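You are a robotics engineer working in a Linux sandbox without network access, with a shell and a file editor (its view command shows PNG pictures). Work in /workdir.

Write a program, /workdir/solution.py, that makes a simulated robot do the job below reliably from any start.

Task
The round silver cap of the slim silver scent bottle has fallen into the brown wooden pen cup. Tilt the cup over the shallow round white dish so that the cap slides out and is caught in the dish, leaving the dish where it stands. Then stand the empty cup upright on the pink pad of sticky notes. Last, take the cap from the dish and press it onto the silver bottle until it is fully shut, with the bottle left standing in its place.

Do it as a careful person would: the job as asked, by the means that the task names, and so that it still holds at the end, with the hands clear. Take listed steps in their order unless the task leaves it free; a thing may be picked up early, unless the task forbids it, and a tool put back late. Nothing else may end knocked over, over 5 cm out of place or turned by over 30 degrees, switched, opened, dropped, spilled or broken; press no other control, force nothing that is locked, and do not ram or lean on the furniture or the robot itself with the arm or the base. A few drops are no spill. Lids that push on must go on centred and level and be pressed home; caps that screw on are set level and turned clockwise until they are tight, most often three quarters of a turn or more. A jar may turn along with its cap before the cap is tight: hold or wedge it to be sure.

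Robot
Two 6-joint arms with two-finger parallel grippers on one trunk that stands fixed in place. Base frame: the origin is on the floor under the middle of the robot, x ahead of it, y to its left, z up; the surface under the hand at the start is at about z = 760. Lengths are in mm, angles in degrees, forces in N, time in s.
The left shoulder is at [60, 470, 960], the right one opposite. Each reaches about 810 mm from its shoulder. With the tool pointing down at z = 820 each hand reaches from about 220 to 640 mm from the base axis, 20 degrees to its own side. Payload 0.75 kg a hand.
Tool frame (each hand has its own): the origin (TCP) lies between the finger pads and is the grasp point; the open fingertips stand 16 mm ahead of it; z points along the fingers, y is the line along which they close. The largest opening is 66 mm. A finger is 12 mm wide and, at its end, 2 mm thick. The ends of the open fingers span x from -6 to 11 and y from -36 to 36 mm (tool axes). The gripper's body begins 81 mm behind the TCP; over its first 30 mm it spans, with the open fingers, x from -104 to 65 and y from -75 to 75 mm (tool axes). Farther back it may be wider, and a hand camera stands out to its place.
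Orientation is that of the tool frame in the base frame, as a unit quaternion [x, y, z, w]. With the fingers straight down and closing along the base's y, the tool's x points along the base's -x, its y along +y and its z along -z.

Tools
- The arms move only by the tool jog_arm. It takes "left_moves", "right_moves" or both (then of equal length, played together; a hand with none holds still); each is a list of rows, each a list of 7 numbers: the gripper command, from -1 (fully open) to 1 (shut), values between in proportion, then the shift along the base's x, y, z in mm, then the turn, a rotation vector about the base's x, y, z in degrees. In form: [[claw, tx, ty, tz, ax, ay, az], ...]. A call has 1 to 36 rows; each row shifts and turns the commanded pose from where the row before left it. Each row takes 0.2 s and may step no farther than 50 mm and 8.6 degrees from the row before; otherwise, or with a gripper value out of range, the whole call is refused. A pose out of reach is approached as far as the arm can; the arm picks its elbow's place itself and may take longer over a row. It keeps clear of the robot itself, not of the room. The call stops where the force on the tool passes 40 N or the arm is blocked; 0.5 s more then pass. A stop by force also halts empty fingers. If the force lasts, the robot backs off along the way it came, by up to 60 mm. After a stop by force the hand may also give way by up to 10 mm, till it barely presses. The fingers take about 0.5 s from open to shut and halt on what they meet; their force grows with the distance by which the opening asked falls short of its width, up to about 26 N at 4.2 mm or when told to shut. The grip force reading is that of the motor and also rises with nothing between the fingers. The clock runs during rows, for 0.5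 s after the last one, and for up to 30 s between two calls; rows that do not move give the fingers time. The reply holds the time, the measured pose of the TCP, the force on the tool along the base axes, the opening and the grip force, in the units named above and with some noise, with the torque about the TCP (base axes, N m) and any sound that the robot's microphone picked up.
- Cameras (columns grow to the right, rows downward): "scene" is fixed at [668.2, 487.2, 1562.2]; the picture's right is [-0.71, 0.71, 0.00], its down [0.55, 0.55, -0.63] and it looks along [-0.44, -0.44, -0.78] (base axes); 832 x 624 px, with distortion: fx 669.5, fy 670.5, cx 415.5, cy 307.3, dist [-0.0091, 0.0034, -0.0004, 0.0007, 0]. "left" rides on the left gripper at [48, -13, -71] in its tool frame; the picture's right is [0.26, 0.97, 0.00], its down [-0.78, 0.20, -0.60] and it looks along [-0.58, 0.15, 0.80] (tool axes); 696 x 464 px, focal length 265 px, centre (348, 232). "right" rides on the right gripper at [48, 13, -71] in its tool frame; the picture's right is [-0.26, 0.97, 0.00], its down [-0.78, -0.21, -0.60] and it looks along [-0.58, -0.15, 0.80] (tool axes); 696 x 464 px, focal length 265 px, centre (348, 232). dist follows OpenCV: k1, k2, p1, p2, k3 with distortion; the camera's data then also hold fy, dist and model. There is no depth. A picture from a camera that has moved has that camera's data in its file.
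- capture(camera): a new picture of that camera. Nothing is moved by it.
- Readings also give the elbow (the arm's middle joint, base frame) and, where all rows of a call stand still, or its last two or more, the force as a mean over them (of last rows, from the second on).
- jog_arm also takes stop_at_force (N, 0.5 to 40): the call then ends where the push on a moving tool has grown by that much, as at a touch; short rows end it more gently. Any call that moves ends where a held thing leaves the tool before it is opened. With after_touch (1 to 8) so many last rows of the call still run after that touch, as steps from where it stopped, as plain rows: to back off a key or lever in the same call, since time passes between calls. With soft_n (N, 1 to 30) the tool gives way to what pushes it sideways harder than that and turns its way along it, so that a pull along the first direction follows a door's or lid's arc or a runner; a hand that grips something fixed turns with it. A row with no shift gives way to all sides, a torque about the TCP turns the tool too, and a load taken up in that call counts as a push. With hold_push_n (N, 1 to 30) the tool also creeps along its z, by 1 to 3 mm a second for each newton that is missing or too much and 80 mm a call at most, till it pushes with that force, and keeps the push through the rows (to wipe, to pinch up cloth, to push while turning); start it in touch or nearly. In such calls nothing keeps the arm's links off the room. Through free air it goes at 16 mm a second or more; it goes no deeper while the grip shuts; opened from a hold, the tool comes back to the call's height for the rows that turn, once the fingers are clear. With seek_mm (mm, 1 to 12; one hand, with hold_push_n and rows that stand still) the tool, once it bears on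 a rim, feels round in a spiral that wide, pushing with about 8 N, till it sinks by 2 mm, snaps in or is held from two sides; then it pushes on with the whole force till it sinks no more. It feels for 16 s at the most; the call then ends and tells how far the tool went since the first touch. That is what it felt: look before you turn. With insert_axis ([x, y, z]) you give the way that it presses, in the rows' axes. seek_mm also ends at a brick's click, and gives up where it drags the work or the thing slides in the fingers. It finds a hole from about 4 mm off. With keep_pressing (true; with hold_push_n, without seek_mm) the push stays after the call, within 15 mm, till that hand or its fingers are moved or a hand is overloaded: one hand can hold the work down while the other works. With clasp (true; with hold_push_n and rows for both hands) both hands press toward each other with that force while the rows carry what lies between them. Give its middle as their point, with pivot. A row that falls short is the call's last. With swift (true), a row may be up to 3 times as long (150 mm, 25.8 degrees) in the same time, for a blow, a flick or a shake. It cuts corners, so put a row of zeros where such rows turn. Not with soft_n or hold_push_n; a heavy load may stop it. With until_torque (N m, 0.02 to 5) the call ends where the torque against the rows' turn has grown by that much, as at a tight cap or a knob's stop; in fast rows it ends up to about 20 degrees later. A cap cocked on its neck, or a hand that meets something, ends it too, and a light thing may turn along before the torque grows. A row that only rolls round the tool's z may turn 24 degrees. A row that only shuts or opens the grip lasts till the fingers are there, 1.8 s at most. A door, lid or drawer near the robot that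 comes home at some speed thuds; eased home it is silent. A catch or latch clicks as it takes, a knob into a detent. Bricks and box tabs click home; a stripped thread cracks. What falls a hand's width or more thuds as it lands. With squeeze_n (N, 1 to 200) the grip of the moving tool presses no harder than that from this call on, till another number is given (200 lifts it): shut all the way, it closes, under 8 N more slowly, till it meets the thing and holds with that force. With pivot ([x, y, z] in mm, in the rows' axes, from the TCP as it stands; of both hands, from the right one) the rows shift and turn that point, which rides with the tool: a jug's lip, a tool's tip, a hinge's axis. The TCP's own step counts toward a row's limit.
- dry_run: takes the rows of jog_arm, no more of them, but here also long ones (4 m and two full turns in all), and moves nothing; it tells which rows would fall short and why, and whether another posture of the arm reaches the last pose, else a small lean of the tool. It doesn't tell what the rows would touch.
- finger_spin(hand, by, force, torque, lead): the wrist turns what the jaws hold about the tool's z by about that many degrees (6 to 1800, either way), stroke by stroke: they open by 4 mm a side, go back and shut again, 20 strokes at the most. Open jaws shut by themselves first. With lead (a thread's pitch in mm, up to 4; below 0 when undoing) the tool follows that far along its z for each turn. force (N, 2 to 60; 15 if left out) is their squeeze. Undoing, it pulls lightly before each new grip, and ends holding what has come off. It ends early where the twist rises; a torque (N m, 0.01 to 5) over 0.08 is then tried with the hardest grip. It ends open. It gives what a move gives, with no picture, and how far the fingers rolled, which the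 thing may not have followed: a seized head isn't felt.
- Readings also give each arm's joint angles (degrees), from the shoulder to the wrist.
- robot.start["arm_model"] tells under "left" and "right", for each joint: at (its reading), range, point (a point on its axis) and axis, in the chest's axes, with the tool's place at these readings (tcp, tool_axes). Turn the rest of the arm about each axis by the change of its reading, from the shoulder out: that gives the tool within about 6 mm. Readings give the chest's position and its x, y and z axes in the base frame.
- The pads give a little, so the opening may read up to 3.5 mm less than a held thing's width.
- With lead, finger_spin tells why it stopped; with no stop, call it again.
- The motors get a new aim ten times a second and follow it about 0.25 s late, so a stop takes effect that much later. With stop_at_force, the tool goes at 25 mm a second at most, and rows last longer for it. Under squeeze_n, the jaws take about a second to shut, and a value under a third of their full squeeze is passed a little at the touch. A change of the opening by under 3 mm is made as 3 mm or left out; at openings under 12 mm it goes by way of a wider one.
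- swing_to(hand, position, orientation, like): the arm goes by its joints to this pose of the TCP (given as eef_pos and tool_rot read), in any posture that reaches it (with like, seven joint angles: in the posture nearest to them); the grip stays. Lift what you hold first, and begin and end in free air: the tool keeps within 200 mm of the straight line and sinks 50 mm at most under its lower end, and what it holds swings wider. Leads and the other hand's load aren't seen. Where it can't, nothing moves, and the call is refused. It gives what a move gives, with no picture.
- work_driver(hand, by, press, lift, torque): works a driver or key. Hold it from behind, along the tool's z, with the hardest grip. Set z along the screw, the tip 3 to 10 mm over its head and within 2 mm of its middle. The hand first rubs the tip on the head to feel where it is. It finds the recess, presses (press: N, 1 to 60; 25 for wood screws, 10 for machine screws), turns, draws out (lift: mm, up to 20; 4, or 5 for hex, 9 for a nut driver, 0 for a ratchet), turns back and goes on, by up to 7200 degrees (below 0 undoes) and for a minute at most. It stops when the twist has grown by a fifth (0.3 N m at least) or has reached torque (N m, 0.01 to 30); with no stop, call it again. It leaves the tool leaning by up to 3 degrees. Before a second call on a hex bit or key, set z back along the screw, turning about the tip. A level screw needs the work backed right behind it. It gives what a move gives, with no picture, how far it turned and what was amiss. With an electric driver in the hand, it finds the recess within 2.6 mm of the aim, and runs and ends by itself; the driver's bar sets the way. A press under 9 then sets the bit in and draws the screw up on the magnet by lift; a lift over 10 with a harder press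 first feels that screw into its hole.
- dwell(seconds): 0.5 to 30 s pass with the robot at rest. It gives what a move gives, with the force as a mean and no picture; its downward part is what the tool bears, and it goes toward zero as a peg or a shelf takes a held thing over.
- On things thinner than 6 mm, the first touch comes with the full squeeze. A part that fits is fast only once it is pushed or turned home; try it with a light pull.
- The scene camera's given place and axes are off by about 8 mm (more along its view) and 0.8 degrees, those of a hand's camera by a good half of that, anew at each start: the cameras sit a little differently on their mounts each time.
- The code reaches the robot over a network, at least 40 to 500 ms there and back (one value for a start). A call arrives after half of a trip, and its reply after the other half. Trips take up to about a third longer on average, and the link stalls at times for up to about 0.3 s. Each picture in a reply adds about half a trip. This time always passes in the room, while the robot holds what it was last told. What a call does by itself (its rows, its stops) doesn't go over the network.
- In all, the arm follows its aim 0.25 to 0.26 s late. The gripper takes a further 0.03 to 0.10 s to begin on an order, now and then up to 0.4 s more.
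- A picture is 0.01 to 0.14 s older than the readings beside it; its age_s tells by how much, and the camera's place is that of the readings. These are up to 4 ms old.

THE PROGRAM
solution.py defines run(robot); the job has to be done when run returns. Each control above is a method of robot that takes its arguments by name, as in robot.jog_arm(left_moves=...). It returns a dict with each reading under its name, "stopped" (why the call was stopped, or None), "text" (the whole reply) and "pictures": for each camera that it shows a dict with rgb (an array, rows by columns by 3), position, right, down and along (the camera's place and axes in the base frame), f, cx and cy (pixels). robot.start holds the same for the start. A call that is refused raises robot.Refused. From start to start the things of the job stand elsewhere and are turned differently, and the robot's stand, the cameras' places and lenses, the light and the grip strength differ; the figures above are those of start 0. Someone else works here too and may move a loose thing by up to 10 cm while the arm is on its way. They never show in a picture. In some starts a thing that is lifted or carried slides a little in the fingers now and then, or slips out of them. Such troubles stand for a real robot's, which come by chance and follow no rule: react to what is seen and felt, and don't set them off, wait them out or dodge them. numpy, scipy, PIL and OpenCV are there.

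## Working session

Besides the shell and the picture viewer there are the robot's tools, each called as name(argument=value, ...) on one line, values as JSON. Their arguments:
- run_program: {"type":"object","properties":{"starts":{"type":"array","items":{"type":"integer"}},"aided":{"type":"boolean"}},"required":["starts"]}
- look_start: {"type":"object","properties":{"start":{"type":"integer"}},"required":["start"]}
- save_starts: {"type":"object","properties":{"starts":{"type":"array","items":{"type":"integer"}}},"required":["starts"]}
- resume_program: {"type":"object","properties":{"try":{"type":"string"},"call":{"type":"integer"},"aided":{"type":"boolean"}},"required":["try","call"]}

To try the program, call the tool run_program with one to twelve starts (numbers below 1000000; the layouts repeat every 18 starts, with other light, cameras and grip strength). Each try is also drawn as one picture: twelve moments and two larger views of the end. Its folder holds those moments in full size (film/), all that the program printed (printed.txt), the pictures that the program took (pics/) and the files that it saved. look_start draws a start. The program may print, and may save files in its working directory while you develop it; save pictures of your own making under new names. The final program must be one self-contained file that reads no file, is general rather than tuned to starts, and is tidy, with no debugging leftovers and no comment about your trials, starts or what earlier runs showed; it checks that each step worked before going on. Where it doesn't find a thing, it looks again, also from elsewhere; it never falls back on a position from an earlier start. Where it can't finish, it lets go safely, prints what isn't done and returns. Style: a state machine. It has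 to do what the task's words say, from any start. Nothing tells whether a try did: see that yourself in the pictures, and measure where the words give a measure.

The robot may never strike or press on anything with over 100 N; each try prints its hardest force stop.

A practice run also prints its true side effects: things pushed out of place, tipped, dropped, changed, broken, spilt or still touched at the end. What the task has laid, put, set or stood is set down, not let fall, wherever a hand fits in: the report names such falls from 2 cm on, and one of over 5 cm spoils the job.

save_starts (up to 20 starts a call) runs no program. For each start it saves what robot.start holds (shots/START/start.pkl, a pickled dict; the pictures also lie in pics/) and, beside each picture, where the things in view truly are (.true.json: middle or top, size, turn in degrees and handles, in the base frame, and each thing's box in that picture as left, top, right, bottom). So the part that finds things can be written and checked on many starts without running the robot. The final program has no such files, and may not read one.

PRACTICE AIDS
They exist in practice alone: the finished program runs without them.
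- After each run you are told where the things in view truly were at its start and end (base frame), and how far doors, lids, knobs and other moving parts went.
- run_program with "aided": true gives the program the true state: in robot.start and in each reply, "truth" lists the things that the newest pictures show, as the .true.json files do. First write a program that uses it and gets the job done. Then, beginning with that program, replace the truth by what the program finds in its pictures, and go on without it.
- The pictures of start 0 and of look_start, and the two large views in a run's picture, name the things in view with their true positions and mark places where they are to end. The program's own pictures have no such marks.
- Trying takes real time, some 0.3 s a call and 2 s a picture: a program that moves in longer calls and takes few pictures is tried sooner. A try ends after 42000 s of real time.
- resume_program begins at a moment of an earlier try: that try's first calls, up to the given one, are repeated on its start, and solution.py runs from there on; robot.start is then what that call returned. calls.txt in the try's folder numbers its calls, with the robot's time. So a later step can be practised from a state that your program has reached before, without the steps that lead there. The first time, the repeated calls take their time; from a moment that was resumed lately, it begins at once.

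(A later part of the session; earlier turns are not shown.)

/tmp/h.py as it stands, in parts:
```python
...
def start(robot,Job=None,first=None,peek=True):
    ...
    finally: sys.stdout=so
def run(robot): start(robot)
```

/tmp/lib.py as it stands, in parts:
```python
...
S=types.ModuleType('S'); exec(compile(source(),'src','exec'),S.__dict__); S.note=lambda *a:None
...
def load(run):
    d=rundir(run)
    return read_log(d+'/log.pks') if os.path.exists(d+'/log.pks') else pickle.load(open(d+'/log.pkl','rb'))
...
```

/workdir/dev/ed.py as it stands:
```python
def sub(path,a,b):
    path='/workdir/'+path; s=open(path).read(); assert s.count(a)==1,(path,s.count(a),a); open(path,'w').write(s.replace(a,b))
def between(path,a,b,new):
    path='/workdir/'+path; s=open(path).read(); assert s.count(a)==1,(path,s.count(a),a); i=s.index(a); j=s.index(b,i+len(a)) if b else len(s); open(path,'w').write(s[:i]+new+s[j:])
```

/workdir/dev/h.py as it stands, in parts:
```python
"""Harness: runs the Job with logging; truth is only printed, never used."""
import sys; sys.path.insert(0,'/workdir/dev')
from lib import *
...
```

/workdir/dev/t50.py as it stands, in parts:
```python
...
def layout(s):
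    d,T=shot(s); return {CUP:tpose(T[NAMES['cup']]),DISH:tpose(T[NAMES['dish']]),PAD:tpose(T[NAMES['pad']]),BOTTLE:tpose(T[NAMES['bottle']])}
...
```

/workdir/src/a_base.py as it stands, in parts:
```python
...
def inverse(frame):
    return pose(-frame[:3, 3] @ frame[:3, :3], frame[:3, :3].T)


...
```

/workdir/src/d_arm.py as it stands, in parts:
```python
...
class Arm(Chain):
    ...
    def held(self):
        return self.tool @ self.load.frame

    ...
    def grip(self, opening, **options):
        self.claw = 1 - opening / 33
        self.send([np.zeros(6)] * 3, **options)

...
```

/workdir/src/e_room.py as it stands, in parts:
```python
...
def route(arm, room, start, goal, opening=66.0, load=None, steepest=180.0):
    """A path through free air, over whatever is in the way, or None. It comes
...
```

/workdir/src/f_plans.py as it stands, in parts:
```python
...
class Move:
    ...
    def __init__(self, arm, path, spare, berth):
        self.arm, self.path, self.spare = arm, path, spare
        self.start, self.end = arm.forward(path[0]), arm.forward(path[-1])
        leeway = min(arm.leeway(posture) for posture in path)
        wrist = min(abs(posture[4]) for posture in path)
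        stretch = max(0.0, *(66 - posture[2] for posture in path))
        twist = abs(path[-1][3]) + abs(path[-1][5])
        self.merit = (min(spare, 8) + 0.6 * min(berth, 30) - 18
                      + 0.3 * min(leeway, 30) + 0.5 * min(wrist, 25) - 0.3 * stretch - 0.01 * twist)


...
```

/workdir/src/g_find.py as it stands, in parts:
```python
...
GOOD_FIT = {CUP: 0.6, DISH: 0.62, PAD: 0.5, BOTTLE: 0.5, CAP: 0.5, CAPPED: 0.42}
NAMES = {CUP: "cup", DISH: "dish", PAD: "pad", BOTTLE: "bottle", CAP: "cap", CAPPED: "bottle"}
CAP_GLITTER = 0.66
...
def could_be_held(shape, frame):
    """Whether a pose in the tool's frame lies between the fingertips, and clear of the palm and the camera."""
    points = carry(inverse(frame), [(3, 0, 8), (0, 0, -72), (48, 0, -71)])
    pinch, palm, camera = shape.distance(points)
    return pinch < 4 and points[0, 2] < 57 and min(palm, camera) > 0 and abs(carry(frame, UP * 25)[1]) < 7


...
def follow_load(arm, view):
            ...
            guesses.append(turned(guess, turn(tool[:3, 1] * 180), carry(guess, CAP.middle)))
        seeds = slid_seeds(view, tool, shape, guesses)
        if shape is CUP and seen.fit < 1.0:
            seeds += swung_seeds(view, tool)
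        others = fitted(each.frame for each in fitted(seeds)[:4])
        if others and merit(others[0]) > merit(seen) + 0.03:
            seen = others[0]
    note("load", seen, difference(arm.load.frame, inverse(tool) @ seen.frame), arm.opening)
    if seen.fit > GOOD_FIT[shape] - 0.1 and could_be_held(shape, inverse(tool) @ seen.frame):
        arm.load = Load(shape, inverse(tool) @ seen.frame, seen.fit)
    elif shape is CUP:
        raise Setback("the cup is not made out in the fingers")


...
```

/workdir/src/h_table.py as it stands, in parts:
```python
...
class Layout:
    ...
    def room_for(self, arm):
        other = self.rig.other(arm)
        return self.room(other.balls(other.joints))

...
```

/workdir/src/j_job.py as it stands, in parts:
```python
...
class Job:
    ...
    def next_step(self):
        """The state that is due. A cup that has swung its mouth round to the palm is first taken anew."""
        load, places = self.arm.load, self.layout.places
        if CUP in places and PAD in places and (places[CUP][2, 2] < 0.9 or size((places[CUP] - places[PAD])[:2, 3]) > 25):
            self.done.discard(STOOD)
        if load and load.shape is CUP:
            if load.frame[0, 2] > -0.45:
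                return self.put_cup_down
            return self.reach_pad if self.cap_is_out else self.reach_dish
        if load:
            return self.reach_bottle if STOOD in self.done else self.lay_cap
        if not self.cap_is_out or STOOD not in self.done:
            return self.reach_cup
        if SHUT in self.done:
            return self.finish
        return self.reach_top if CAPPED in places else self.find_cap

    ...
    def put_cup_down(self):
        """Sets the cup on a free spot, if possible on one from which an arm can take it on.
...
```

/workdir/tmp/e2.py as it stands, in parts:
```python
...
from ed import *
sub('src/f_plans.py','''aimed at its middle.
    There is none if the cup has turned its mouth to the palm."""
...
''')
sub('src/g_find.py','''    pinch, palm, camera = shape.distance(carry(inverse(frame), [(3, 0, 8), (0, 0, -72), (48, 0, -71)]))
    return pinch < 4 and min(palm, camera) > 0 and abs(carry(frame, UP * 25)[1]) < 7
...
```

```bash
cd /workdir; cat > tmp/e3.py <<'E'
import sys; sys.path.insert(0,'/workdir/dev')
from ed import *
sub('src/g_find.py','''    if seen.fit > GOOD_FIT[shape] - 0.1 and could_be_held(shape, inverse(tool) @ seen.frame):''','''    if seen.fit > GOOD_FIT_IN_HAND[shape] and could_be_held(shape, inverse(tool) @ seen.frame):''')
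sub('src/g_find.py','''NAMES = {CUP''','''GOOD_FIT_IN_HAND = {CUP: 0.8, CAP: 0.4}
NAMES = {CUP''')
sub('dev/h.py','''def run(robot): start(robot)''','''def run(robot):
    import experiments
    start(robot,experiments.BY_START.get(int(os.getcwd().split('start')[-1])) if 'start' in os.getcwd() else None)''')
E
python3 tmp/e3.py; cat > dev/experiments.py <<'E'
"""Dev-only: provoke rare situations to test the recovery states."""
from lib import *
class Lay(S.Job):
    laid=False
    def reach_pad(self):
        if self.laid: return super().reach_pad()
        self.laid=True; keep=S.STANDING_LEANS; S.STANDING_LEANS=()
        try:
            s=self.put_cup_down()
            while s==self.put_cup_down: s=s()
            return s
        finally: S.STANDING_LEANS=keep
def dropper(state,shape):
    class Drop(S.Job):
        dropped=False
        def set_off(self,plan,*a):
            arm=plan and plan.arm
            if arm and not self.dropped and arm.load and arm.load.shape is shape and self.visits[state]:
                self.dropped=True
                path=route(arm,self.layout.room_for(arm),arm.joints,plan.path[0],56,arm.load,180)
                arm.run(path[:max(2,len(path)//3)]); arm.grip(66); arm.grip(0); print('TEST DROP',arm.held[:3,3].round())
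            return super().set_off(plan,*a)
    return Drop
BY_START={60:Lay,61:dropper('reach_dish',CUP),62:dropper('reach_bottle',CAP),63:dropper('reach_pad',CUP)}
E
cat runs/039_start41/printed.txt | head -5; ls runs/039_start41; cat dev/spy.py
```

```text
Setback in stand_cup: the left arm was stopped in a small step. Setback in stand_cup: the pad is not where it was. Setback in stand_cup: the pad is not where it was. Setback in stand_cup: the left arm was stopped in a small step. Setback in stand_cup: the left arm was stopped in a small step. Setback in stand_cup: the pad is not where it was. Setback in stand_cup: the left arm was stopped in a small step. Setback in stand_cup: the pad is not where it was. Setback in stand_cup: the pad is not where it was. Setback in stand_cup: the pad is not where it was. Setback in stand_cup: the pad is not where it was. Setback in stand_cup: the pad is not where it was. Giving up: reach_pad has been tried too often. Not done: Not done: Not done: calls.txt
dbg.txt
film
film.png
log.pks
pics
printed.txt
solution.py
"""Wraps the robot so that every call and picture is logged (development only)."""
import pickle,numpy as np,cv2,os
class Spy:
    def __init__(s,robot):
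        s._r=robot; s.start=robot.start; s.Refused=robot.Refused; s.truth={}; s.tag=''; s.last=robot.start; s.n=0; s.calls=0; s.f=open('log.pks','wb'); s.note(robot.start)
        if 'left_eef_pos' in s.start:
            for c,p in s.start.get('pictures',{}).items(): s.dump(c,p,s.start)
    def note(s,r):
        for t in r.get('truth') or []: s.truth[t['name']]=t
    def dump(s,c,p,r):
        q=dict(p); q['rgb']=cv2.imencode('.png',np.asarray(p['rgb']),[cv2.IMWRITE_PNG_COMPRESSION,1])[1]
        pickle.dump(dict(tag=s.tag,cam=c,pic=q,truth=r.get('truth'),call=s.calls,read={k:v for k,v in s.last.items() if k not in('pictures','truth','text')}),s.f); s.f.flush(); s.n+=1
    def __getattr__(s,name):
        def f(**kw):
            try: r=getattr(s._r,name)(**kw)
            except s.Refused as e:
                print('   [REFUSED',name,e,np.round(kw.get('like',0),1),']'); raise
            s.note(r); s.calls+=1
            if name=='capture': s.dump(kw['camera'],r['pictures'][kw['camera']],r)
            elif 'left_eef_pos' in r: s.last=r
            snd=[l for l in r['text'].split('\n') if any(w in l.lower() for w in('sound','heard','click','thud','microph'))]
            if snd or r.get('stopped'): print('   [call',s.calls,name,r.get('stopped'),snd,']')
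            return r
        return f
def read_log(path):
    out=[]
    with open(path,'rb') as f:
        while True:
            try: l=pickle.load(f)
            except Exception: break
            l['pic']['rgb']=cv2.imdecode(l['pic']['rgb'],1); out.append(l)
    return out
```

```bash
cd /workdir; sed -i 's#^    import experiments#    import experiments; print(os.getcwd()[-30:])#' dev/h.py; cd dev; python3 -c "import experiments"
```

```text
(no output)
```

run_program(starts=[60], aided=true)

```text
start 60: the program ran to its end; ended at 479 s after 289 calls; force stops 0; side effects: none; picture: runs/040_start60/film.png
truly, at the start (base frame, mm): wooden pen cup middle [398.0, 193.0, 812.0], turned -29.0 degrees; trinket dish middle [425.0, 26.0, 772.0], turned 64.0 degrees; sticky notes middle [454.0, 423.0, 765.0], turned -52.0 degrees; silver scent bottle middle [404.0, -135.0, 819.0], turned -45.0 degrees; silver bottle cap middle [398.0, 193.0, 787.0], turned -29.0 degrees
truly, at the end (base frame, mm): wooden pen cup middle [453.0, 422.0, 822.0], turned -38.0 degrees; trinket dish middle [425.0, 26.0, 772.0], turned 64.0 degrees; sticky notes middle [454.0, 423.0, 765.0], turned -52.0 degrees; silver scent bottle middle [403.0, -137.0, 819.0], turned -45.0 degrees; silver bottle cap middle [403.0, -137.0, 886.0], turned -54.0 degrees
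truly, parts that move: kitchen scale tare button slides from 0 (shut) to 2 (open) mm: -0 at the start, -0 to -0 on the way, -0 at the end; iron heat dial turns from 0 (shut) to 270 (open) degrees: 0 at the start, 0 to 0 on the way, 0 at the end; spray bottle trigger turns from 0 (shut) to 20 (open) degrees: -0 at the start, -0 to -0 on the way, -0 at the end; kettle switch turns from 0 (shut) to 14 (open) degrees: 0 at the start, 0 to 0 on the way, 0 at the end
/workdir/runs/040_start60
Setback in reach_pad: the left arm was stopped (stopped in row 15 (left hand): the held thing left the tool; t +++
```

```bash
cd /workdir; grep -v REFUSED runs/040_start60/dbg.txt | sed -n '/reach_dish/,/find_cap/p' | cut -c1-230; cd dev; python3 sm.py 40_60
```

```text
-- reach_dish 27 39.5
27 plan left [ 41.  46.  98. 139.  72.  12.] spare 4 pitch -10  | 
31 load <1.35/0.68 [342.4 -70.9 860.2] h78 t57> [-12.2   0.6  19.6] [ 75.8 -19.5  94.1] 57.70 | cup [344.0, -33.0, 886.0] t56
-- put_cup_down 31 52.4
31 plan left [ 33.  22. 114.  28.  28. -59.] spare 1 pitch 67 heading=-69 lean=0 | 
33 load <1.34/0.68 [456.1 258.8 800.7] h9 t3> [ 1.  -0.1 -0.9] [0.  0.5 0.1] 57.70 | cup [456.0, 259.0, 850.0] t3
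34 moved [] | cup [457.0, 259.0, 850.0] t3 dish [425.0, 26.0, 772.0] t0 pad [454.0, 423.0, 765.0] t0 bottle [404.0, -135.0, 819.0] t0 cap [398.0, 193.0, 787.0] t0
35 load <1.34/0.68 [456.1 259.  800.7] h8 t3> [ 0.1  0.1 -0.1] [-0.   0.1 -0. ] 57.70 | cup [457.0, 259.0, 850.0] t3
38 load <1.04/0.68 [403.7 192.7 781.8] h169 t1> [-1.7 -0.2  1.5] [ 2.  -0.4  5.1] 57.70 | cup [400.0, 193.0, 831.0] t2
43 load <1.21/0.67 [402.8 196.  770.5] h-11 t1> [ 0.7 -0.5 -1. ] [-1.7  0.3 -5.3] 57.70 | cup [401.0, 195.0, 820.0] t2
   [call 44 jog_arm stopped in row 5 (left hand): the force on the tool changed by as much as was asked; the commanded pose now lies on the row's line, as far along as the tool got [] ]
45 down [ 3.3 -1.8  3.7] [3.6, 0.1, 8.7] | cup [404.0, 192.0, 813.0] t1 pad [454.0, 423.0, 765.0] t0 cap [398.0, 193.0, 787.0] t0
-- reach_cup 47 79.4
47 plan left [ 25.  27. 132. -58. -42.  22.] spare 8 pitch 35  | 
52 moved [] | cup [404.0, 193.0, 812.0] t0 dish [425.0, 26.0, 772.0] t0 pad [454.0, 423.0, 765.0] t0 bottle [404.0, -135.0, 819.0] t0 cap [398.0, 193.0, 787.0] t0
-- take_cup 52 87.5
53 cup <1.14/1.00 [412.8 197.4 765.9] h107 t2> [22.3  5.7  5.9] [-1.8 -0.5  0.6] | cup [404.0, 193.0, 812.0] t0
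56 cup <1.20/1.00 [412.1 196.8 765.2] h109 t2> [-0.7 -0.6 -0.7] [-0.2 -0.2 -1.6] | cup [404.0, 193.0, 812.0] t0
58 cup <1.07/0.97 [411.2 195.7 764.9] h113 t2> [-0.9 -1.1 -0.3] [-0.2 -0.1  2.4] | cup [404.0, 193.0, 812.0] t0
60 cup <1.20/0.70 [409.9 196.4 764.9] h107 t2> [-1.3  0.7 -0. ] [0.2 0.3 0.2] | cup [404.0, 193.0, 812.0] t0
64 load <1.25/0.57 [413.3 194.4 787.4] h117 t3> [-1.   0.6 -0.4] [ 0.4 -0.4  0.5] 56.20 | cup [407.0, 192.0, 835.0] t0
-- reach_dish 64 100.2
64 plan left [ 40.  46.  98. 139.  73.  12.] spare 4 pitch -10  | 
68 load <1.28/0.54 [335.4 -49.4 864.6] h41 t50> [-3.2  0.  -0.6] [-0.4 -1.4 -0.6] 55.90 | cup [358.0, -29.0, 895.0] t50
69 moved [] | cup [358.0, -29.0, 895.0] t50 dish [425.0, 26.0, 772.0] t0 pad [454.0, 423.0, 765.0] t0 bottle [404.0, -135.0, 819.0] t0 cap [345.0, -31.0, 870.0] t51
-- pour 69 113.2
72 tilt 90 | cup [370.0, -37.0, 846.0] t89 cap [355.0, -56.0, 833.0] t97 dish [425.0, 26.0, 772.0] t0
78 tilt 130 | cup [421.0, -32.0, 872.0] t129 cap [413.0, -19.0, 846.0] t126 dish [425.0, 26.0, 772.0] t0
   [call 80 jog_arm None ['heard: thud'] ]
82 tilt 153 | cup [417.0, -9.0, 908.0] t153 cap [416.0, 42.0, 780.0] t90 dish [425.0, 26.0, 772.0] t0
84 load <1.30/0.52 [334.4 -46.5 888. ] h35 t50> [ 0.1 -0.  -0.7] [0.1 0.8 0.4] 55.90 | cup [360.0, -29.0, 918.0] t49
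-- check_dish 84 161.0
88 moved [] | cup [465.0, 336.0, 862.0] t1 dish [425.0, 26.0, 772.0] t0 pad [454.0, 423.0, 765.0] t0 bottle [404.0, -135.0, 819.0] t0 cap [416.0, 42.0, 780.0] t90
88 glitter 0.90 | cap [416.0, 42.0, 780.0] t90 dish [425.0, 26.0, 772.0] t0
-- reach_pad 88 167.9
88 plan left [ 54.  43.  80. -26.  74. -48.] spare 3 pitch 60 heading=-113 lean=84 | 
92 load <1.33/0.46 [347.5 255.1 826.1] h-113 t80> [-9.9 -0.3 -3.6] [-0.2 -3.3 -0.2] 53.60 | cup [331.0, 209.0, 836.0] t82
92 plan left [ 54.  44.  80. -29.  76. -47.] spare 3 pitch 57 heading=-113 lean=84 | 
94 load <1.34/0.46 [352.6 265.8 818.7] h-114 t84> [0.  0.3 0.7] [-0.1  0.3  0.1] 53.60 | cup [336.0, 218.0, 825.0] t87
95 moved [] | cup [336.0, 218.0, 825.0] t87 dish [425.0, 26.0, 772.0] t0 pad [454.0, 423.0, 765.0] t0 bottle [404.0, -135.0, 819.0] t0 cap [416.0, 42.0, 780.0] t90
96 load <1.33/0.47 [352.3 265.4 818.7] h-114 t84> [-0.4 -0.1 -0.3] [0.  0.1 0.1] 53.60 | cup [335.0, 218.0, 825.0] t87
100 load <1.35/0.46 [411.1 195.5 808.9] h-113 t84> [ 0.8 -0.1 -0.7] [ 0.1 -0.1 -0.2] 53.60 | cup [394.0, 148.0, 815.0] t87
102 load <1.33/0.46 [410.5 196.6 796.9] h-113 t84> [-0.3  0.1 -0. ] [ 0.  0. -0.] 53.60 | cup [393.0, 149.0, 804.0] t87
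103 down [ 1.   0.6 25.9] [-1.5, 0.1, 11.0] | cup [394.0, 150.0, 794.0] t83 pad [454.0, 423.0, 765.0] t0 cap [416.0, 42.0, 780.0] t90
-- recover 105 198.5
-- survey 108 208.9
109 moved [] | cup [379.0, 155.0, 791.0] t87 dish [425.0, 26.0, 772.0] t0 pad [454.0, 423.0, 765.0] t0 bottle [404.0, -135.0, 819.0] t0 cap [416.0, 42.0, 780.0] t90
-- reach_cup 109 208.9
109 plan left [ 61.  37.  99. -46.  56. -12.] spare 0 pitch 53  | 
112 moved [] | cup [379.0, 155.0, 791.0] t87 dish [425.0, 26.0, 772.0] t0 pad [454.0, 423.0, 765.0] t0 bottle [404.0, -135.0, 819.0] t0 cap [416.0, 42.0, 780.0] t90
-- take_cup 112 216.6
113 cup <1.29/1.00 [397.3 201.3 783. ] h-118 t84> [ 4.   6.9 -1. ] [ 0.8  0.6 -4.9] | cup [379.0, 155.0, 791.0] t87
116 cup <1.24/1.00 [398.4 201.9 783.8] h-118 t84> [1.2 0.6 0.7] [-0.4  0.1 -0.2] | cup [379.0, 155.0, 791.0] t87
119 cup <1.14/1.00 [399.3 202.6 784.4] h-118 t84> [0.9 0.8 0.6] [ 0.2 -0.4  0.2] | cup [379.0, 155.0, 791.0] t87
121 cup <1.12/0.78 [399.7 203.1 784.7] h-118 t85> [0.4 0.5 0.4] [ 0.4 -0.4  0.2] | cup [379.0, 155.0, 791.0] t87
125 load <1.30/0.59 [399.1 202.4 803.9] h-117 t85> [-0.2 -0.8 -1.1] [ 1.3 -0.3  0.2] 56.60 | cup [378.0, 154.0, 811.0] t86
-- reach_pad 126 234.8
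126 plan left [-13.  22. 139. -61. -43.  19.] spare 11 pitch 35 heading=-35 lean=0 | 
130 load <1.25/0.80 [483.9 512.7 804.5] h-110 t3> [-10.7   1.7  22.6] [7.6 1.4 9.5] 56.60 | cup [481.0, 502.0, 852.0] t4
-- reach_pad 130 245.9
130 plan left [ 32.  24. 134.  86. -51. -23.] spare 11 pitch 34 heading=40 lean=0 | 
   [call 131 jog_arm stopped in row 15 (left hand): the held thing left the tool; the commanded pose is now the measured one ['heard: thud'] ]
Setback in reach_pad: the left arm was stopped (stopped in row 15 (left hand): the held thing left the tool; the commanded pose is now the measured one).
-- recover 131 252.4
-- survey 134 260.4
135 moved [] | cup [585.0, 297.0, 799.0] t97 dish [425.0, 26.0, 772.0] t0 pad [454.0, 423.0, 765.0] t0 bottle [404.0, -135.0, 819.0] t0 cap [416.0, 42.0, 780.0] t90
135 find cup <0.38/1.00 [601.1 304.2 758.7] h-82 t0> <0.22/0.99 [598.3 330.5 760.3] h-105 t0> | 
-- reach_cup 135 260.4
135 plan left [  24.   36.  104. -105.   22.   -5.] spare 8 pitch 41  | 
138 moved [] | cup [585.0, 297.0, 799.0] t97 dish [425.0, 26.0, 772.0] t0 pad [454.0, 423.0, 765.0] t0 bottle [404.0, -135.0, 819.0] t0 cap [416.0, 42.0, 780.0] t90
-- take_cup 138 275.5
139 cup <1.15/1.00 [620.3 337.4 802.3] h-136 t95> [-6.4 -8.1 -3.2] [ 1.3 -2.6  0.6] | cup [585.0, 297.0, 799.0] t97
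141 cup <1.13/1.00 [620.2 338.7 802.3] h-136 t95> [-0.   1.4  0. ] [0.9 0.8 0.2] | cup [585.0, 297.0, 799.0] t97
144 cup <1.09/1.00 [620.5 339.  802.1] h-136 t95> [ 0.3  0.3 -0.2] [-1.  -1.5 -0.3] | cup [585.0, 297.0, 799.0] t97
146 cup <1.06/0.72 [620.2 339.5 802.7] h-136 t95> [-0.3  0.4  0.5] [0.2 0.2 0.2] | cup [585.0, 297.0, 799.0] t97
150 load <1.26/0.57 [620.6 339.  822.7] h-136 t95> [ 1.  0. -2.] [0.2 0.  0.2] 56.60 | cup [586.0, 297.0, 820.0] t97
-- reach_pad 151 294.4
151 plan left [ 24.  22. 140.  61. -44. -19.] spare 11 pitch 35 heading=25 lean=0 | 
155 load <1.25/0.56 [447.2 344.9 812.9] h-104 t1> [-0.   0.4  0.1] [-0.4 -0.1 -0.4] 56.60 | cup [450.0, 336.0, 865.0] t1
156 moved [] | cup [450.0, 335.0, 865.0] t1 dish [425.0, 26.0, 772.0] t0 pad [454.0, 423.0, 765.0] t0 bottle [404.0, -135.0, 819.0] t0 cap [416.0, 42.0, 780.0] t90
-- stand_cup 156 300.8
157 load <1.24/0.56 [447.  344.5 813. ] h-108 t1> [ 0.  -0.3 -0.3] [ 0.  -0.1 -0.1] 56.60 | cup [450.0, 335.0, 865.0] t1
157 pad <1.23/0.44 [447.3 430.8 758.3] h50 t1> | pad [454.0, 423.0, 765.0] t0 cup [450.0, 335.0, 865.0] t1
161 load <1.25/0.57 [448.2 431.  789.8] h32 t1> [ 0.1 -0.   0.6] [0.2 0.2 0.3] 56.60 | cup [452.0, 423.0, 841.0] t2
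161 pad <1.17/0.14 [448.8 429.1 759.3] h124 t0> | pad [454.0, 423.0, 765.0] t0 cup [452.0, 423.0, 841.0] t2
163 load <1.16/0.56 [447.2 431.5 776.8] h32 t1> [ 0.1  0.2 -0.2] [-0.  -0.1  0. ] 56.60 | cup [452.0, 423.0, 828.0] t2
163 pad <1.14/0.19 [448.6 429.3 759.9] h147 t1> | pad [454.0, 423.0, 765.0] t0 cup [452.0, 423.0, 828.0] t2
   [call 164 jog_arm stopped in row 5 (left hand): the force on the tool changed by as much as was asked; the commanded pose now lies on the row's line, as far along as the tool got [] ]
165 down [ 2.1  0.7 13. ] [-11.6, 2.9, 14.4] | cup [452.0, 423.0, 823.0] t0 pad [454.0, 423.0, 765.0] t0 cap [416.0, 42.0, 780.0] t90
168 stood <1.19/1.00 [448.2 433.8 770.7] h-165 t1> <1.22/0.77 [450.2 434.7 759.6] h135 t0> [-2.1  0.5  1.1] 1.15 | cup [453.0, 422.0, 822.0] t0 pad [454.0, 423.0, 765.0] t0
-- find_cap 168 319.3
040_start60: find-pad0.56 [l e124. s8 p35] TAKE_CUP@10 (cup1.14 load1.13) [l e98. s4 p-10] SLID20/94@31 (load1.35) [l e114. s1 p67] SLID2/5@38 SLID1/5@43 <pped@44> (load1.04) [l e132. s8 p35] TAKE_CUP@52 (cup1.07 load1.25) [l e98. s4 p-10] (load1.28) POUR@69 <thud@80> (load1.30) g0.90 [l e80. s3 p60] SLID10/3@92 (load1.33) [l e80. s3 p57] (load1.33) RECOVER@105 [l e99. s0 p53] TAKE_CUP@112 (cup1.12 load1.30) [l e139. s11 p35] SLID23/10@130 (load1.25) [l e134. s11 p34] <pped@131> !!Setback in reach_pad: the left arm was stopped (stopped in row 15 (lef RECOVER@131 find-cup0.38 [l e104. s8 p41] TAKE_CUP@138 (cup1.06 load1.26) [l e140. s11 p35] (load1.25) STAND_CUP@156 <pped@164> (load1.16 pad1.14 stood1.19) FIND_CAP@168 [l e88. s31 p72] (dish0.95 cap0.56) [l e72. s-0 p80] TAKE_CAP@174 (cap0.66 load0.73) [l e74. s20 p1] (load0.68 bottle0.45) POST_WATCHER@192 [r e134. s6 p40] (post0.68) (load0.67 bottle0.87 cross0.58) HOOK_CAP@200 (load0.55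 bottle0.82 cross0.51) hk-0.5 [ 3. -5. 118.] t16 b0 (load0.65 bottle0.88 cross0.58) HOOK_CAP@225 (load0.47 bottle0.71 cross0.57) hk-7. [ 3. -3. 111.] t15 b0 [r e88. s49 p86] PRESS_CAP@266 <snap@280> (capped0.82)
```

View /workdir/runs/040_start60/film.png

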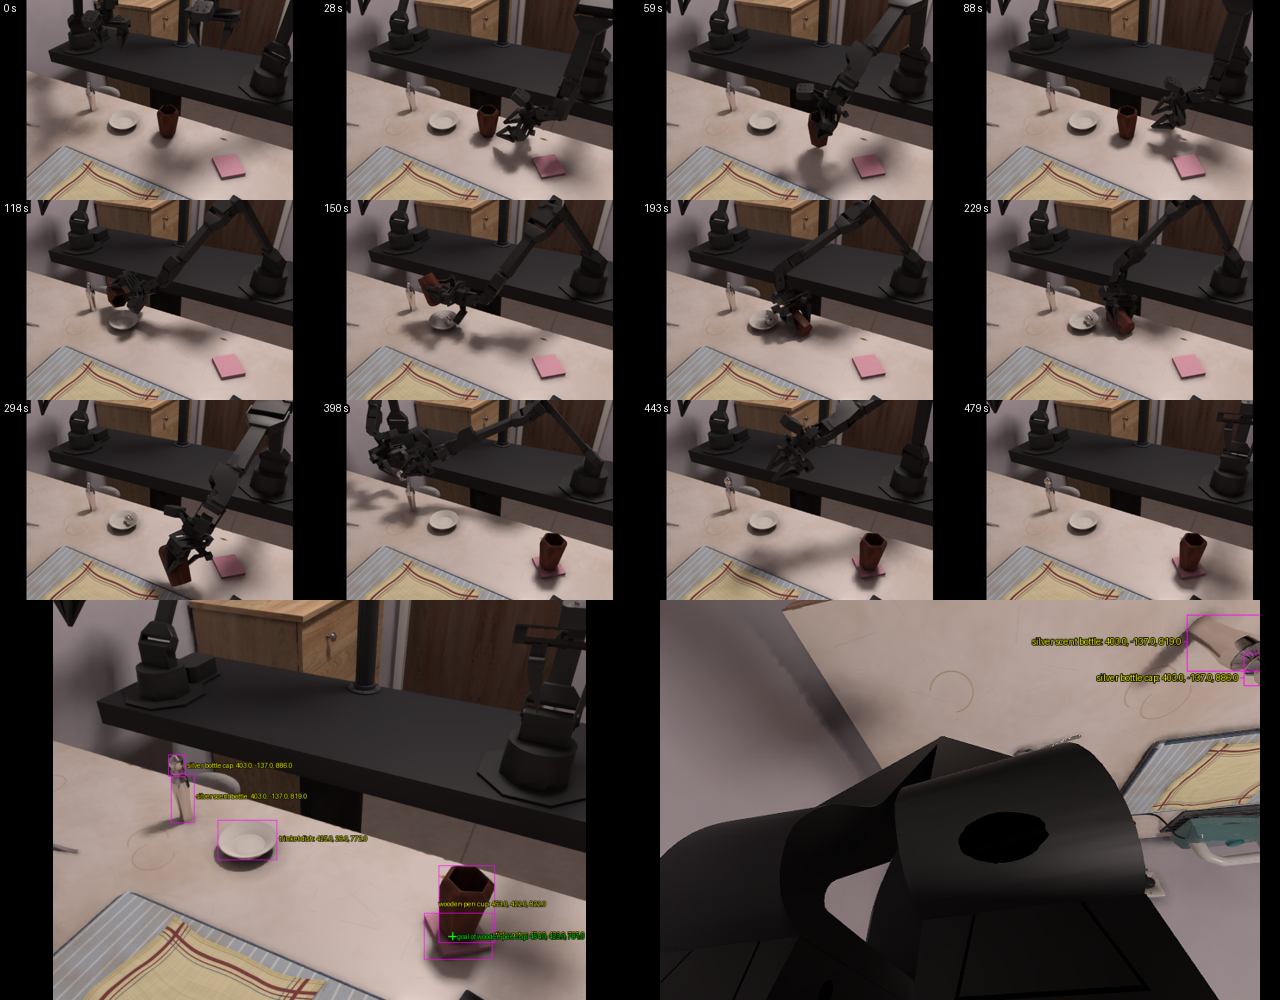

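```bash
cd /workdir; cat > tmp/e4.py <<'E'
import sys; sys.path.insert(0,'/workdir/dev')
from ed import *
sub('src/f_plans.py','''        self.merit = (min(spare, 8) + 0.6 * min(berth, 30) - 18
''','''        close_by = np.abs(path[0] - arm.joints).max() < 25
        self.merit = (min(spare, 8) + 0.6 * min(berth, 30) - 18 + 5 * close_by
''')
sub('dev/h.py','; print(os.getcwd()[-30:])','')
E
python3 tmp/e4.py; cd dev; python3 t29.py | head -3
```

```text
0 l 40:52de b 104 47:27cl b 32 lip [42, 81] 42:22cl 38:40cl 46:40cl l 42:39di b 60 28:53bo 26:75bo 78 2.1
1 l 32:30de b 320 35:55cl b 143 lip [42, 81] 61:53cl 36:40de 62:39de l 29:51bo b 63 28:38cl 26:72bo 86 2.2
2 l 60:33de b 193 29:46di b 40 lip [42, 81] 43:13cl 29:60cl 36:52cl NOCAP 25:70bo 86 1.5
```

run_program(starts=[61,62,63,41,50,25,23], aided=true)

```text
start 61: the program ran to its end; ended at 78 s after 49 calls; force stops 0; side effects: chrome scent/cap tipped; wood cup tipped; wood cup is still touched; picture: runs/041_start61/film.png
truly, at the start (base frame, mm): wooden pen cup middle [330.0, 295.0, 812.0], turned 45.0 degrees; trinket dish middle [375.0, 143.0, 772.0], turned -117.0 degrees; sticky notes middle [361.0, 501.0, 765.0], turned 121.0 degrees; silver scent bottle middle [456.0, -53.0, 819.0], turned 171.0 degrees; spray bottle trigger middle [664.0, -474.0, 985.0], turned to -0.0 degrees (shut 0.0, open 20.0); sponge middle [540.0, -510.0, 776.0]; lid middle [670.0, -360.0, 970.0], turned -90.0 degrees; spray bottle middle [670.0, -510.0, 895.0], turned -80.0 degrees; water bottle middle [670.0, -360.0, 866.0], turned -90.0 degrees; teaspoon middle [490.0, -220.0, 767.0], turned -78.0 degrees; mobile phone middle [525.0, 575.0, 765.0], turned 76.0 degrees; power bank middle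 [515.0, 675.0, 771.0], turned 108.0 degrees; grey lead plug middle [641.0, 538.0, 763.0], turned 113.0 degrees; desk fan vanes middle [825.0, -431.0, 1025.0], turned to 0.0 degrees (shut 0.0, open 180.0); creased handkerchief middle [668.0, 247.0, 777.0], its own corners [[526.0, 385.0, 778.0], [528.0, 126.0, 780.0], [793.0, 120.0, 777.0], [791.0, 379.0, 781.0]], 100% lying open; table ironing board middle [665.0, 250.0, 768.0], turned -90.0 degrees
truly, at the end (base frame, mm): wooden pen cup middle [441.0, 229.0, 962.0], turned 98.0 degrees; trinket dish middle [375.0, 143.0, 772.0], turned -117.0 degrees; sticky notes middle [361.0, 501.0, 765.0], turned 121.0 degrees; silver scent bottle middle [456.0, -53.0, 819.0], turned 171.0 degrees; creased handkerchief middle [668.0, 247.0, 777.0], its own corners [[526.0, 385.0, 778.0], [528.0, 126.0, 780.0], [793.0, 120.0, 777.0], [791.0, 379.0, 781.0]], 100% lying open; table ironing board middle [665.0, 250.0, 768.0], turned -90.0 degrees; spray bottle trigger middle [664.0, -474.0, 985.0], turned to -0.0 degrees (shut 0.0, open 20.0); sponge middle [540.0, -510.0, 776.0]; lid middle [670.0, -360.0, 970.0], turned -90.0 degrees; mobile phone middle [525.0, 575.0, 765.0], turned 76.0 degrees; teaspoon middle [490.0, -220.0, 767.0], turned -78.0 degrees; grey lead plug middle [641.0, 538.0, 763.0], turned 113.0 degrees; spray bottle middle [670.0, -510.0, 895.0], turned -80.0 degrees
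truly, parts that move: spray bottle trigger turns from 0 (shut) to 20 (open) degrees: -0 at the start, -0 to -0 on the way, -0 at the end; desk fan vanes turns from 0 (shut) to 180 (open) degrees: 0 at the start, 0 to 0 on the way, 0 at the end; kitchen scale tare button slides from 0 (shut) to 2 (open) mm: -0 at the start, -0 to -0 on the way, -0 at the end; dial turns from 0 (shut) to 355 (open) degrees: 0 at the start, 0 to 0 on the way, 0 at the end
Setback in reach_dish: the cup is not made out in the fingers. Setback in reach_dish: the left arm has no free way. Setback in reach_dish: the left arm has no free way. Setback in reach_dish: the left arm has no free way. Setback in reach_dish: the left arm has no free way. Setback in reach_dish: the left arm has no free way. Setback in reach_dish: the left arm has no free way. Setback in reach_dish: the left arm has no free way. Setback in reach_dish: the left arm has no free way. Setback in reach_dish: the left arm has no free way. Setback in reach_dish: the left arm has no free way. Giving up: reach_dish has been tried too often. Not done: Not done: Not done:

start 62: the program ran to its end; ended at 630 s after 263 calls; force stops 0; side effects: chrome scent/cap tipped; picture: runs/041_start62/film.png
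truly, at the start (base frame, mm): wooden pen cup middle [608.0, 241.0, 812.0], turned 174.0 degrees; trinket dish middle [498.0, 70.0, 772.0], turned -82.0 degrees; sticky notes middle [496.0, 363.0, 765.0], turned -142.0 degrees; silver scent bottle middle [436.0, -60.0, 819.0], turned -161.0 degrees; silver bottle cap middle [608.0, 241.0, 787.0], turned 174.0 degrees; mobile phone middle [675.0, 525.0, 765.0], turned 76.0 degrees
truly, at the end (base frame, mm): wooden pen cup middle [502.0, 356.0, 822.0], turned 155.0 degrees; trinket dish middle [500.0, 69.0, 772.0], turned -85.0 degrees; sticky notes middle [496.0, 363.0, 765.0], turned -142.0 degrees; silver scent bottle middle [436.0, -60.0, 819.0], turned -161.0 degrees
truly, parts that move: dial turns from 0 (shut) to 355 (open) degrees: 0 at the start, 0 to 0 on the way, 0 at the end
Setback in lay_cap: the cap has slipped out of the fingers. Setback in take_cap: the cap is not where it was. Setback in take_cap: the cap is not where it was. Setback in take_cap: the cap is not where it was. Setback in take_cap: the cap is not where it was. Setback in take_cap: the cap is not where it was. Setback in take_cap: the left arm cannot make a straight move. Setback in take_cap: the left arm cannot make a straight move. Setback in take_cap: the cap is not where it was. Giving up: reach_cap has been tried too often. ++Not done:

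start 63: the program ran to its end; ended at 389 s after 168 calls; force stops 0; side effects: chrome scent/cap tipped; wood cup tipped; picture: runs/041_start63/film.png
truly, at the start (base frame, mm): wooden pen cup middle [355.0, 146.0, 812.0], turned -105.0 degrees; trinket dish middle [361.0, -25.0, 772.0], turned -16.0 degrees; sticky notes middle [424.0, 334.0, 765.0], turned -124.0 degrees; silver scent bottle middle [476.0, -137.0, 819.0], turned -52.0 degrees; silver bottle cap middle [355.0, 146.0, 787.0], turned -105.0 degrees
truly, at the end (base frame, mm): wooden pen cup middle [333.0, 164.0, 791.0], turned 40.0 degrees; trinket dish middle [361.0, -25.0, 772.0], turned -16.0 degrees; sticky notes middle [424.0, 334.0, 765.0], turned -124.0 degrees; silver scent bottle middle [476.0, -137.0, 819.0], turned -52.0 degrees; teaspoon middle [540.0, -370.0, 767.0], turned -78.0 degrees; lid middle [720.0, -510.0, 970.0], turned -90.0 degrees
truly, parts that move: dial turns from 0 (shut) to 355 (open) degrees: 0 at the start, 0 to 0 on the way, 0 at the end; iron heat dial turns from 0 (shut) to 270 (open) degrees: 0 at the start, 0 to 0 on the way, 0 at the end; kitchen scale tare button slides from 0 (shut) to 2 (open) mm: -0 at the start, -0 to -0 on the way, -0 at the end
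Setback in reach_pad: the cup is not made out in the fingers. Setback in reach_pad: the cup is not made out in the fingers. Setback in reach_pad: the cup is not made out in the fingers. Setback in reach_pad: the cup is not made out in the fingers. Setback in reach_pad: the cup is not made out in the fingers. Setback in reach_pad: the cup is not made out in the fingers. Setback in reach_pad: the cup is not made out in the fingers. Setback in reach_pad: the cup is not made out in the fingers. Setback in reach_pad: the cup is not made out in the fingers. Setback in reach_pad: the cup is not made out in the fingers. Setback in reach_pad: the cup is not made out in the fingers. Setback in reach_pad: the cup is not made out in the fingers. Giving up: reach_pad has been tried too often. +Not done: Not done:

start 41: the program ran to its end; ended at 562 s after 334 calls; force stops 0; side effects: none; picture: runs/041_start41/film.png
truly, at the start (base frame, mm): wooden pen cup middle [479.0, 24.0, 812.0], turned -53.0 degrees; trinket dish middle [406.0, -117.0, 772.0], turned -71.0 degrees; sticky notes middle [458.0, 144.0, 765.0], turned -135.0 degrees; silver scent bottle middle [514.0, -184.0, 819.0], turned -45.0 degrees; silver bottle cap middle [479.0, 24.0, 787.0], turned -53.0 degrees; mobile phone middle [625.0, 275.0, 765.0], turned 76.0 degrees
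truly, at the end (base frame, mm): wooden pen cup middle [459.0, 147.0, 822.0], turned -96.0 degrees; trinket dish middle [406.0, -117.0, 772.0], turned -71.0 degrees; sticky notes middle [458.0, 144.0, 765.0], turned -135.0 degrees; silver scent bottle middle [514.0, -183.0, 819.0], turned -45.0 degrees; silver bottle cap middle [514.0, -183.0, 886.0], turned -6.0 degrees
truly, parts that move: dial turns from 0 (shut) to 355 (open) degrees: 0 at the start, 0 to 0 on the way, 0 at the end
Setback in reach_dish: the cup is not made out in the fingers. +++

start 50: the program ran to its end; ended at 401 s after 212 calls; force stops 0; side effects: none; picture: runs/041_start50/film.png
truly, at the start (base frame, mm): wooden pen cup middle [487.0, 248.0, 812.0], turned 91.0 degrees; trinket dish middle [471.0, 95.0, 772.0], turned 117.0 degrees; sticky notes middle [380.0, 324.0, 765.0], turned 115.0 degrees; silver scent bottle middle [424.0, -116.0, 819.0], turned -115.0 degrees; silver bottle cap middle [487.0, 248.0, 787.0], turned 91.0 degrees
truly, at the end (base frame, mm): wooden pen cup middle [386.0, 318.0, 822.0], turned 48.0 degrees; trinket dish middle [471.0, 95.0, 772.0], turned 118.0 degrees; sticky notes middle [380.0, 324.0, 765.0], turned 115.0 degrees; silver scent bottle middle [423.0, -116.0, 819.0], turned -115.0 degrees; silver bottle cap middle [423.0, -117.0, 886.0], turned -50.0 degrees; spray bottle trigger middle [714.0, -524.0, 985.0], turned to -0.0 degrees (shut 0.0, open 20.0); sponge middle [590.0, -560.0, 776.0]; teaspoon middle [540.0, -270.0, 767.0], turned -78.0 degrees; lid middle [720.0, -410.0, 970.0], turned -90.0 degrees
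truly, parts that move: dial turns from 0 (shut) to 355 (open) degrees: 0 at the start, 0 to 0 on the way, 0 at the end; kettle switch turns from 0 (shut) to 14 (open) degrees: 0 at the start, 0 to 0 on the way, 0 at the end; spray bottle trigger turns from 0 (shut) to 20 (open) degrees: -0 at the start, -0 to -0 on the way, -0 at the end; kettle lid turns from 0 (shut) to 82 (open) degrees: -0 at the start, -0 to -0 on the way, -0 at the end; iron heat dial turns from 0 (shut) to 270 (open) degrees: 0 at the start, 0 to 0 on the way, 0 at the end
+++

start 25: the program ran to its end; ended at 335 s after 211 calls; force stops 0; side effects: none; picture: runs/041_start25/film.png
truly, at the start (base frame, mm): wooden pen cup middle [330.0, 295.0, 812.0], turned 45.0 degrees; trinket dish middle [375.0, 143.0, 772.0], turned -117.0 degrees; sticky notes middle [361.0, 501.0, 765.0], turned 121.0 degrees; silver scent bottle middle [456.0, -53.0, 819.0], turned 171.0 degrees; spray bottle trigger middle [664.0, -474.0, 985.0], turned to -0.0 degrees (shut 0.0, open 20.0); sponge middle [540.0, -510.0, 776.0]; lid middle [670.0, -360.0, 970.0], turned -90.0 degrees; spray bottle middle [670.0, -510.0, 895.0], turned -80.0 degrees; water bottle middle [670.0, -360.0, 866.0], turned -90.0 degrees; teaspoon middle [490.0, -220.0, 767.0], turned -78.0 degrees; mobile phone middle [525.0, 575.0, 765.0], turned 76.0 degrees; lid middle [705.0, -250.0, 913.0], turned 35.0 degrees; power bank middle [515.0, 675.0, 771.0], turned 108.0 degrees; grey lead plug middle [641.0, 538.0, 763.0], turned 113.0 degrees; desk fan vanes middle [825.0, -431.0, 1025.0], turned to 0.0 degrees (shut 0.0, open 180.0); mug middle [595.0, -180.0, 807.0], turned -80.0 degrees
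truly, at the end (base frame, mm): wooden pen cup middle [366.0, 497.0, 822.0], turned 64.0 degrees; trinket dish middle [375.0, 142.0, 772.0], turned -118.0 degrees; sticky notes middle [361.0, 501.0, 765.0], turned 121.0 degrees; silver scent bottle middle [455.0, -53.0, 819.0], turned 172.0 degrees; spray bottle trigger middle [664.0, -474.0, 985.0], turned to -0.0 degrees (shut 0.0, open 20.0); sponge middle [540.0, -510.0, 776.0]; mobile phone middle [525.0, 575.0, 765.0], turned 76.0 degrees; lid middle [670.0, -360.0, 970.0], turned -90.0 degrees; power bank middle [515.0, 675.0, 771.0], turned 108.0 degrees
truly, parts that move: spray bottle trigger turns from 0 (shut) to 20 (open) degrees: -0 at the start, -0 to -0 on the way, -0 at the end; desk fan vanes turns from 0 (shut) to 180 (open) degrees: 0 at the start, 0 to 0 on the way, 0 at the end; dial turns from 0 (shut) to 355 (open) degrees: 0 at the start, 0 to 0 on the way, 0 at the end; iron heat dial turns from 0 (shut) to 270 (open) degrees: 0 at the start, 0 to 0 on the way, 0 at the end; kitchen scale tare button slides from 0 (shut) to 2 (open) mm: -0 at the start, -0 to -0 on the way, -0 at the end; kettle lid turns from 0 (shut) to 82 (open) degrees: -0 at the start, -0 to -0 on the way, -0 at the end; kettle switch turns from 0 (shut) to 14 (open) degrees: 0 at the start, 0 to 0 on the way, 0 at the end
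Setback in lay_cap: the left arm fell short of its aim. +++

start 23: the program ran to its end; ended at 301 s after 164 calls; force stops 0; side effects: none; picture: runs/041_start23/film.png
truly, at the start (base frame, mm): wooden pen cup middle [479.0, 24.0, 812.0], turned -53.0 degrees; trinket dish middle [406.0, -117.0, 772.0], turned -71.0 degrees; sticky notes middle [458.0, 144.0, 765.0], turned -135.0 degrees; silver scent bottle middle [514.0, -184.0, 819.0], turned -45.0 degrees
truly, at the end (base frame, mm): wooden pen cup middle [455.0, 146.0, 822.0], turned -38.0 degrees; trinket dish middle [406.0, -117.0, 772.0], turned -71.0 degrees; sticky notes middle [458.0, 144.0, 765.0], turned -135.0 degrees; silver scent bottle middle [514.0, -185.0, 819.0], turned -48.0 degrees; silver bottle cap middle [514.0, -185.0, 886.0], turned -139.0 degrees
truly, parts that move: dial turns from 0 (shut) to 355 (open) degrees: 0 at the start, 0 to 0 on the way, 0 at the end; kettle lid turns from 0 (shut) to 82 (open) degrees: -0 at the start, -0 to -0 on the way, -0 at the end
+++
```

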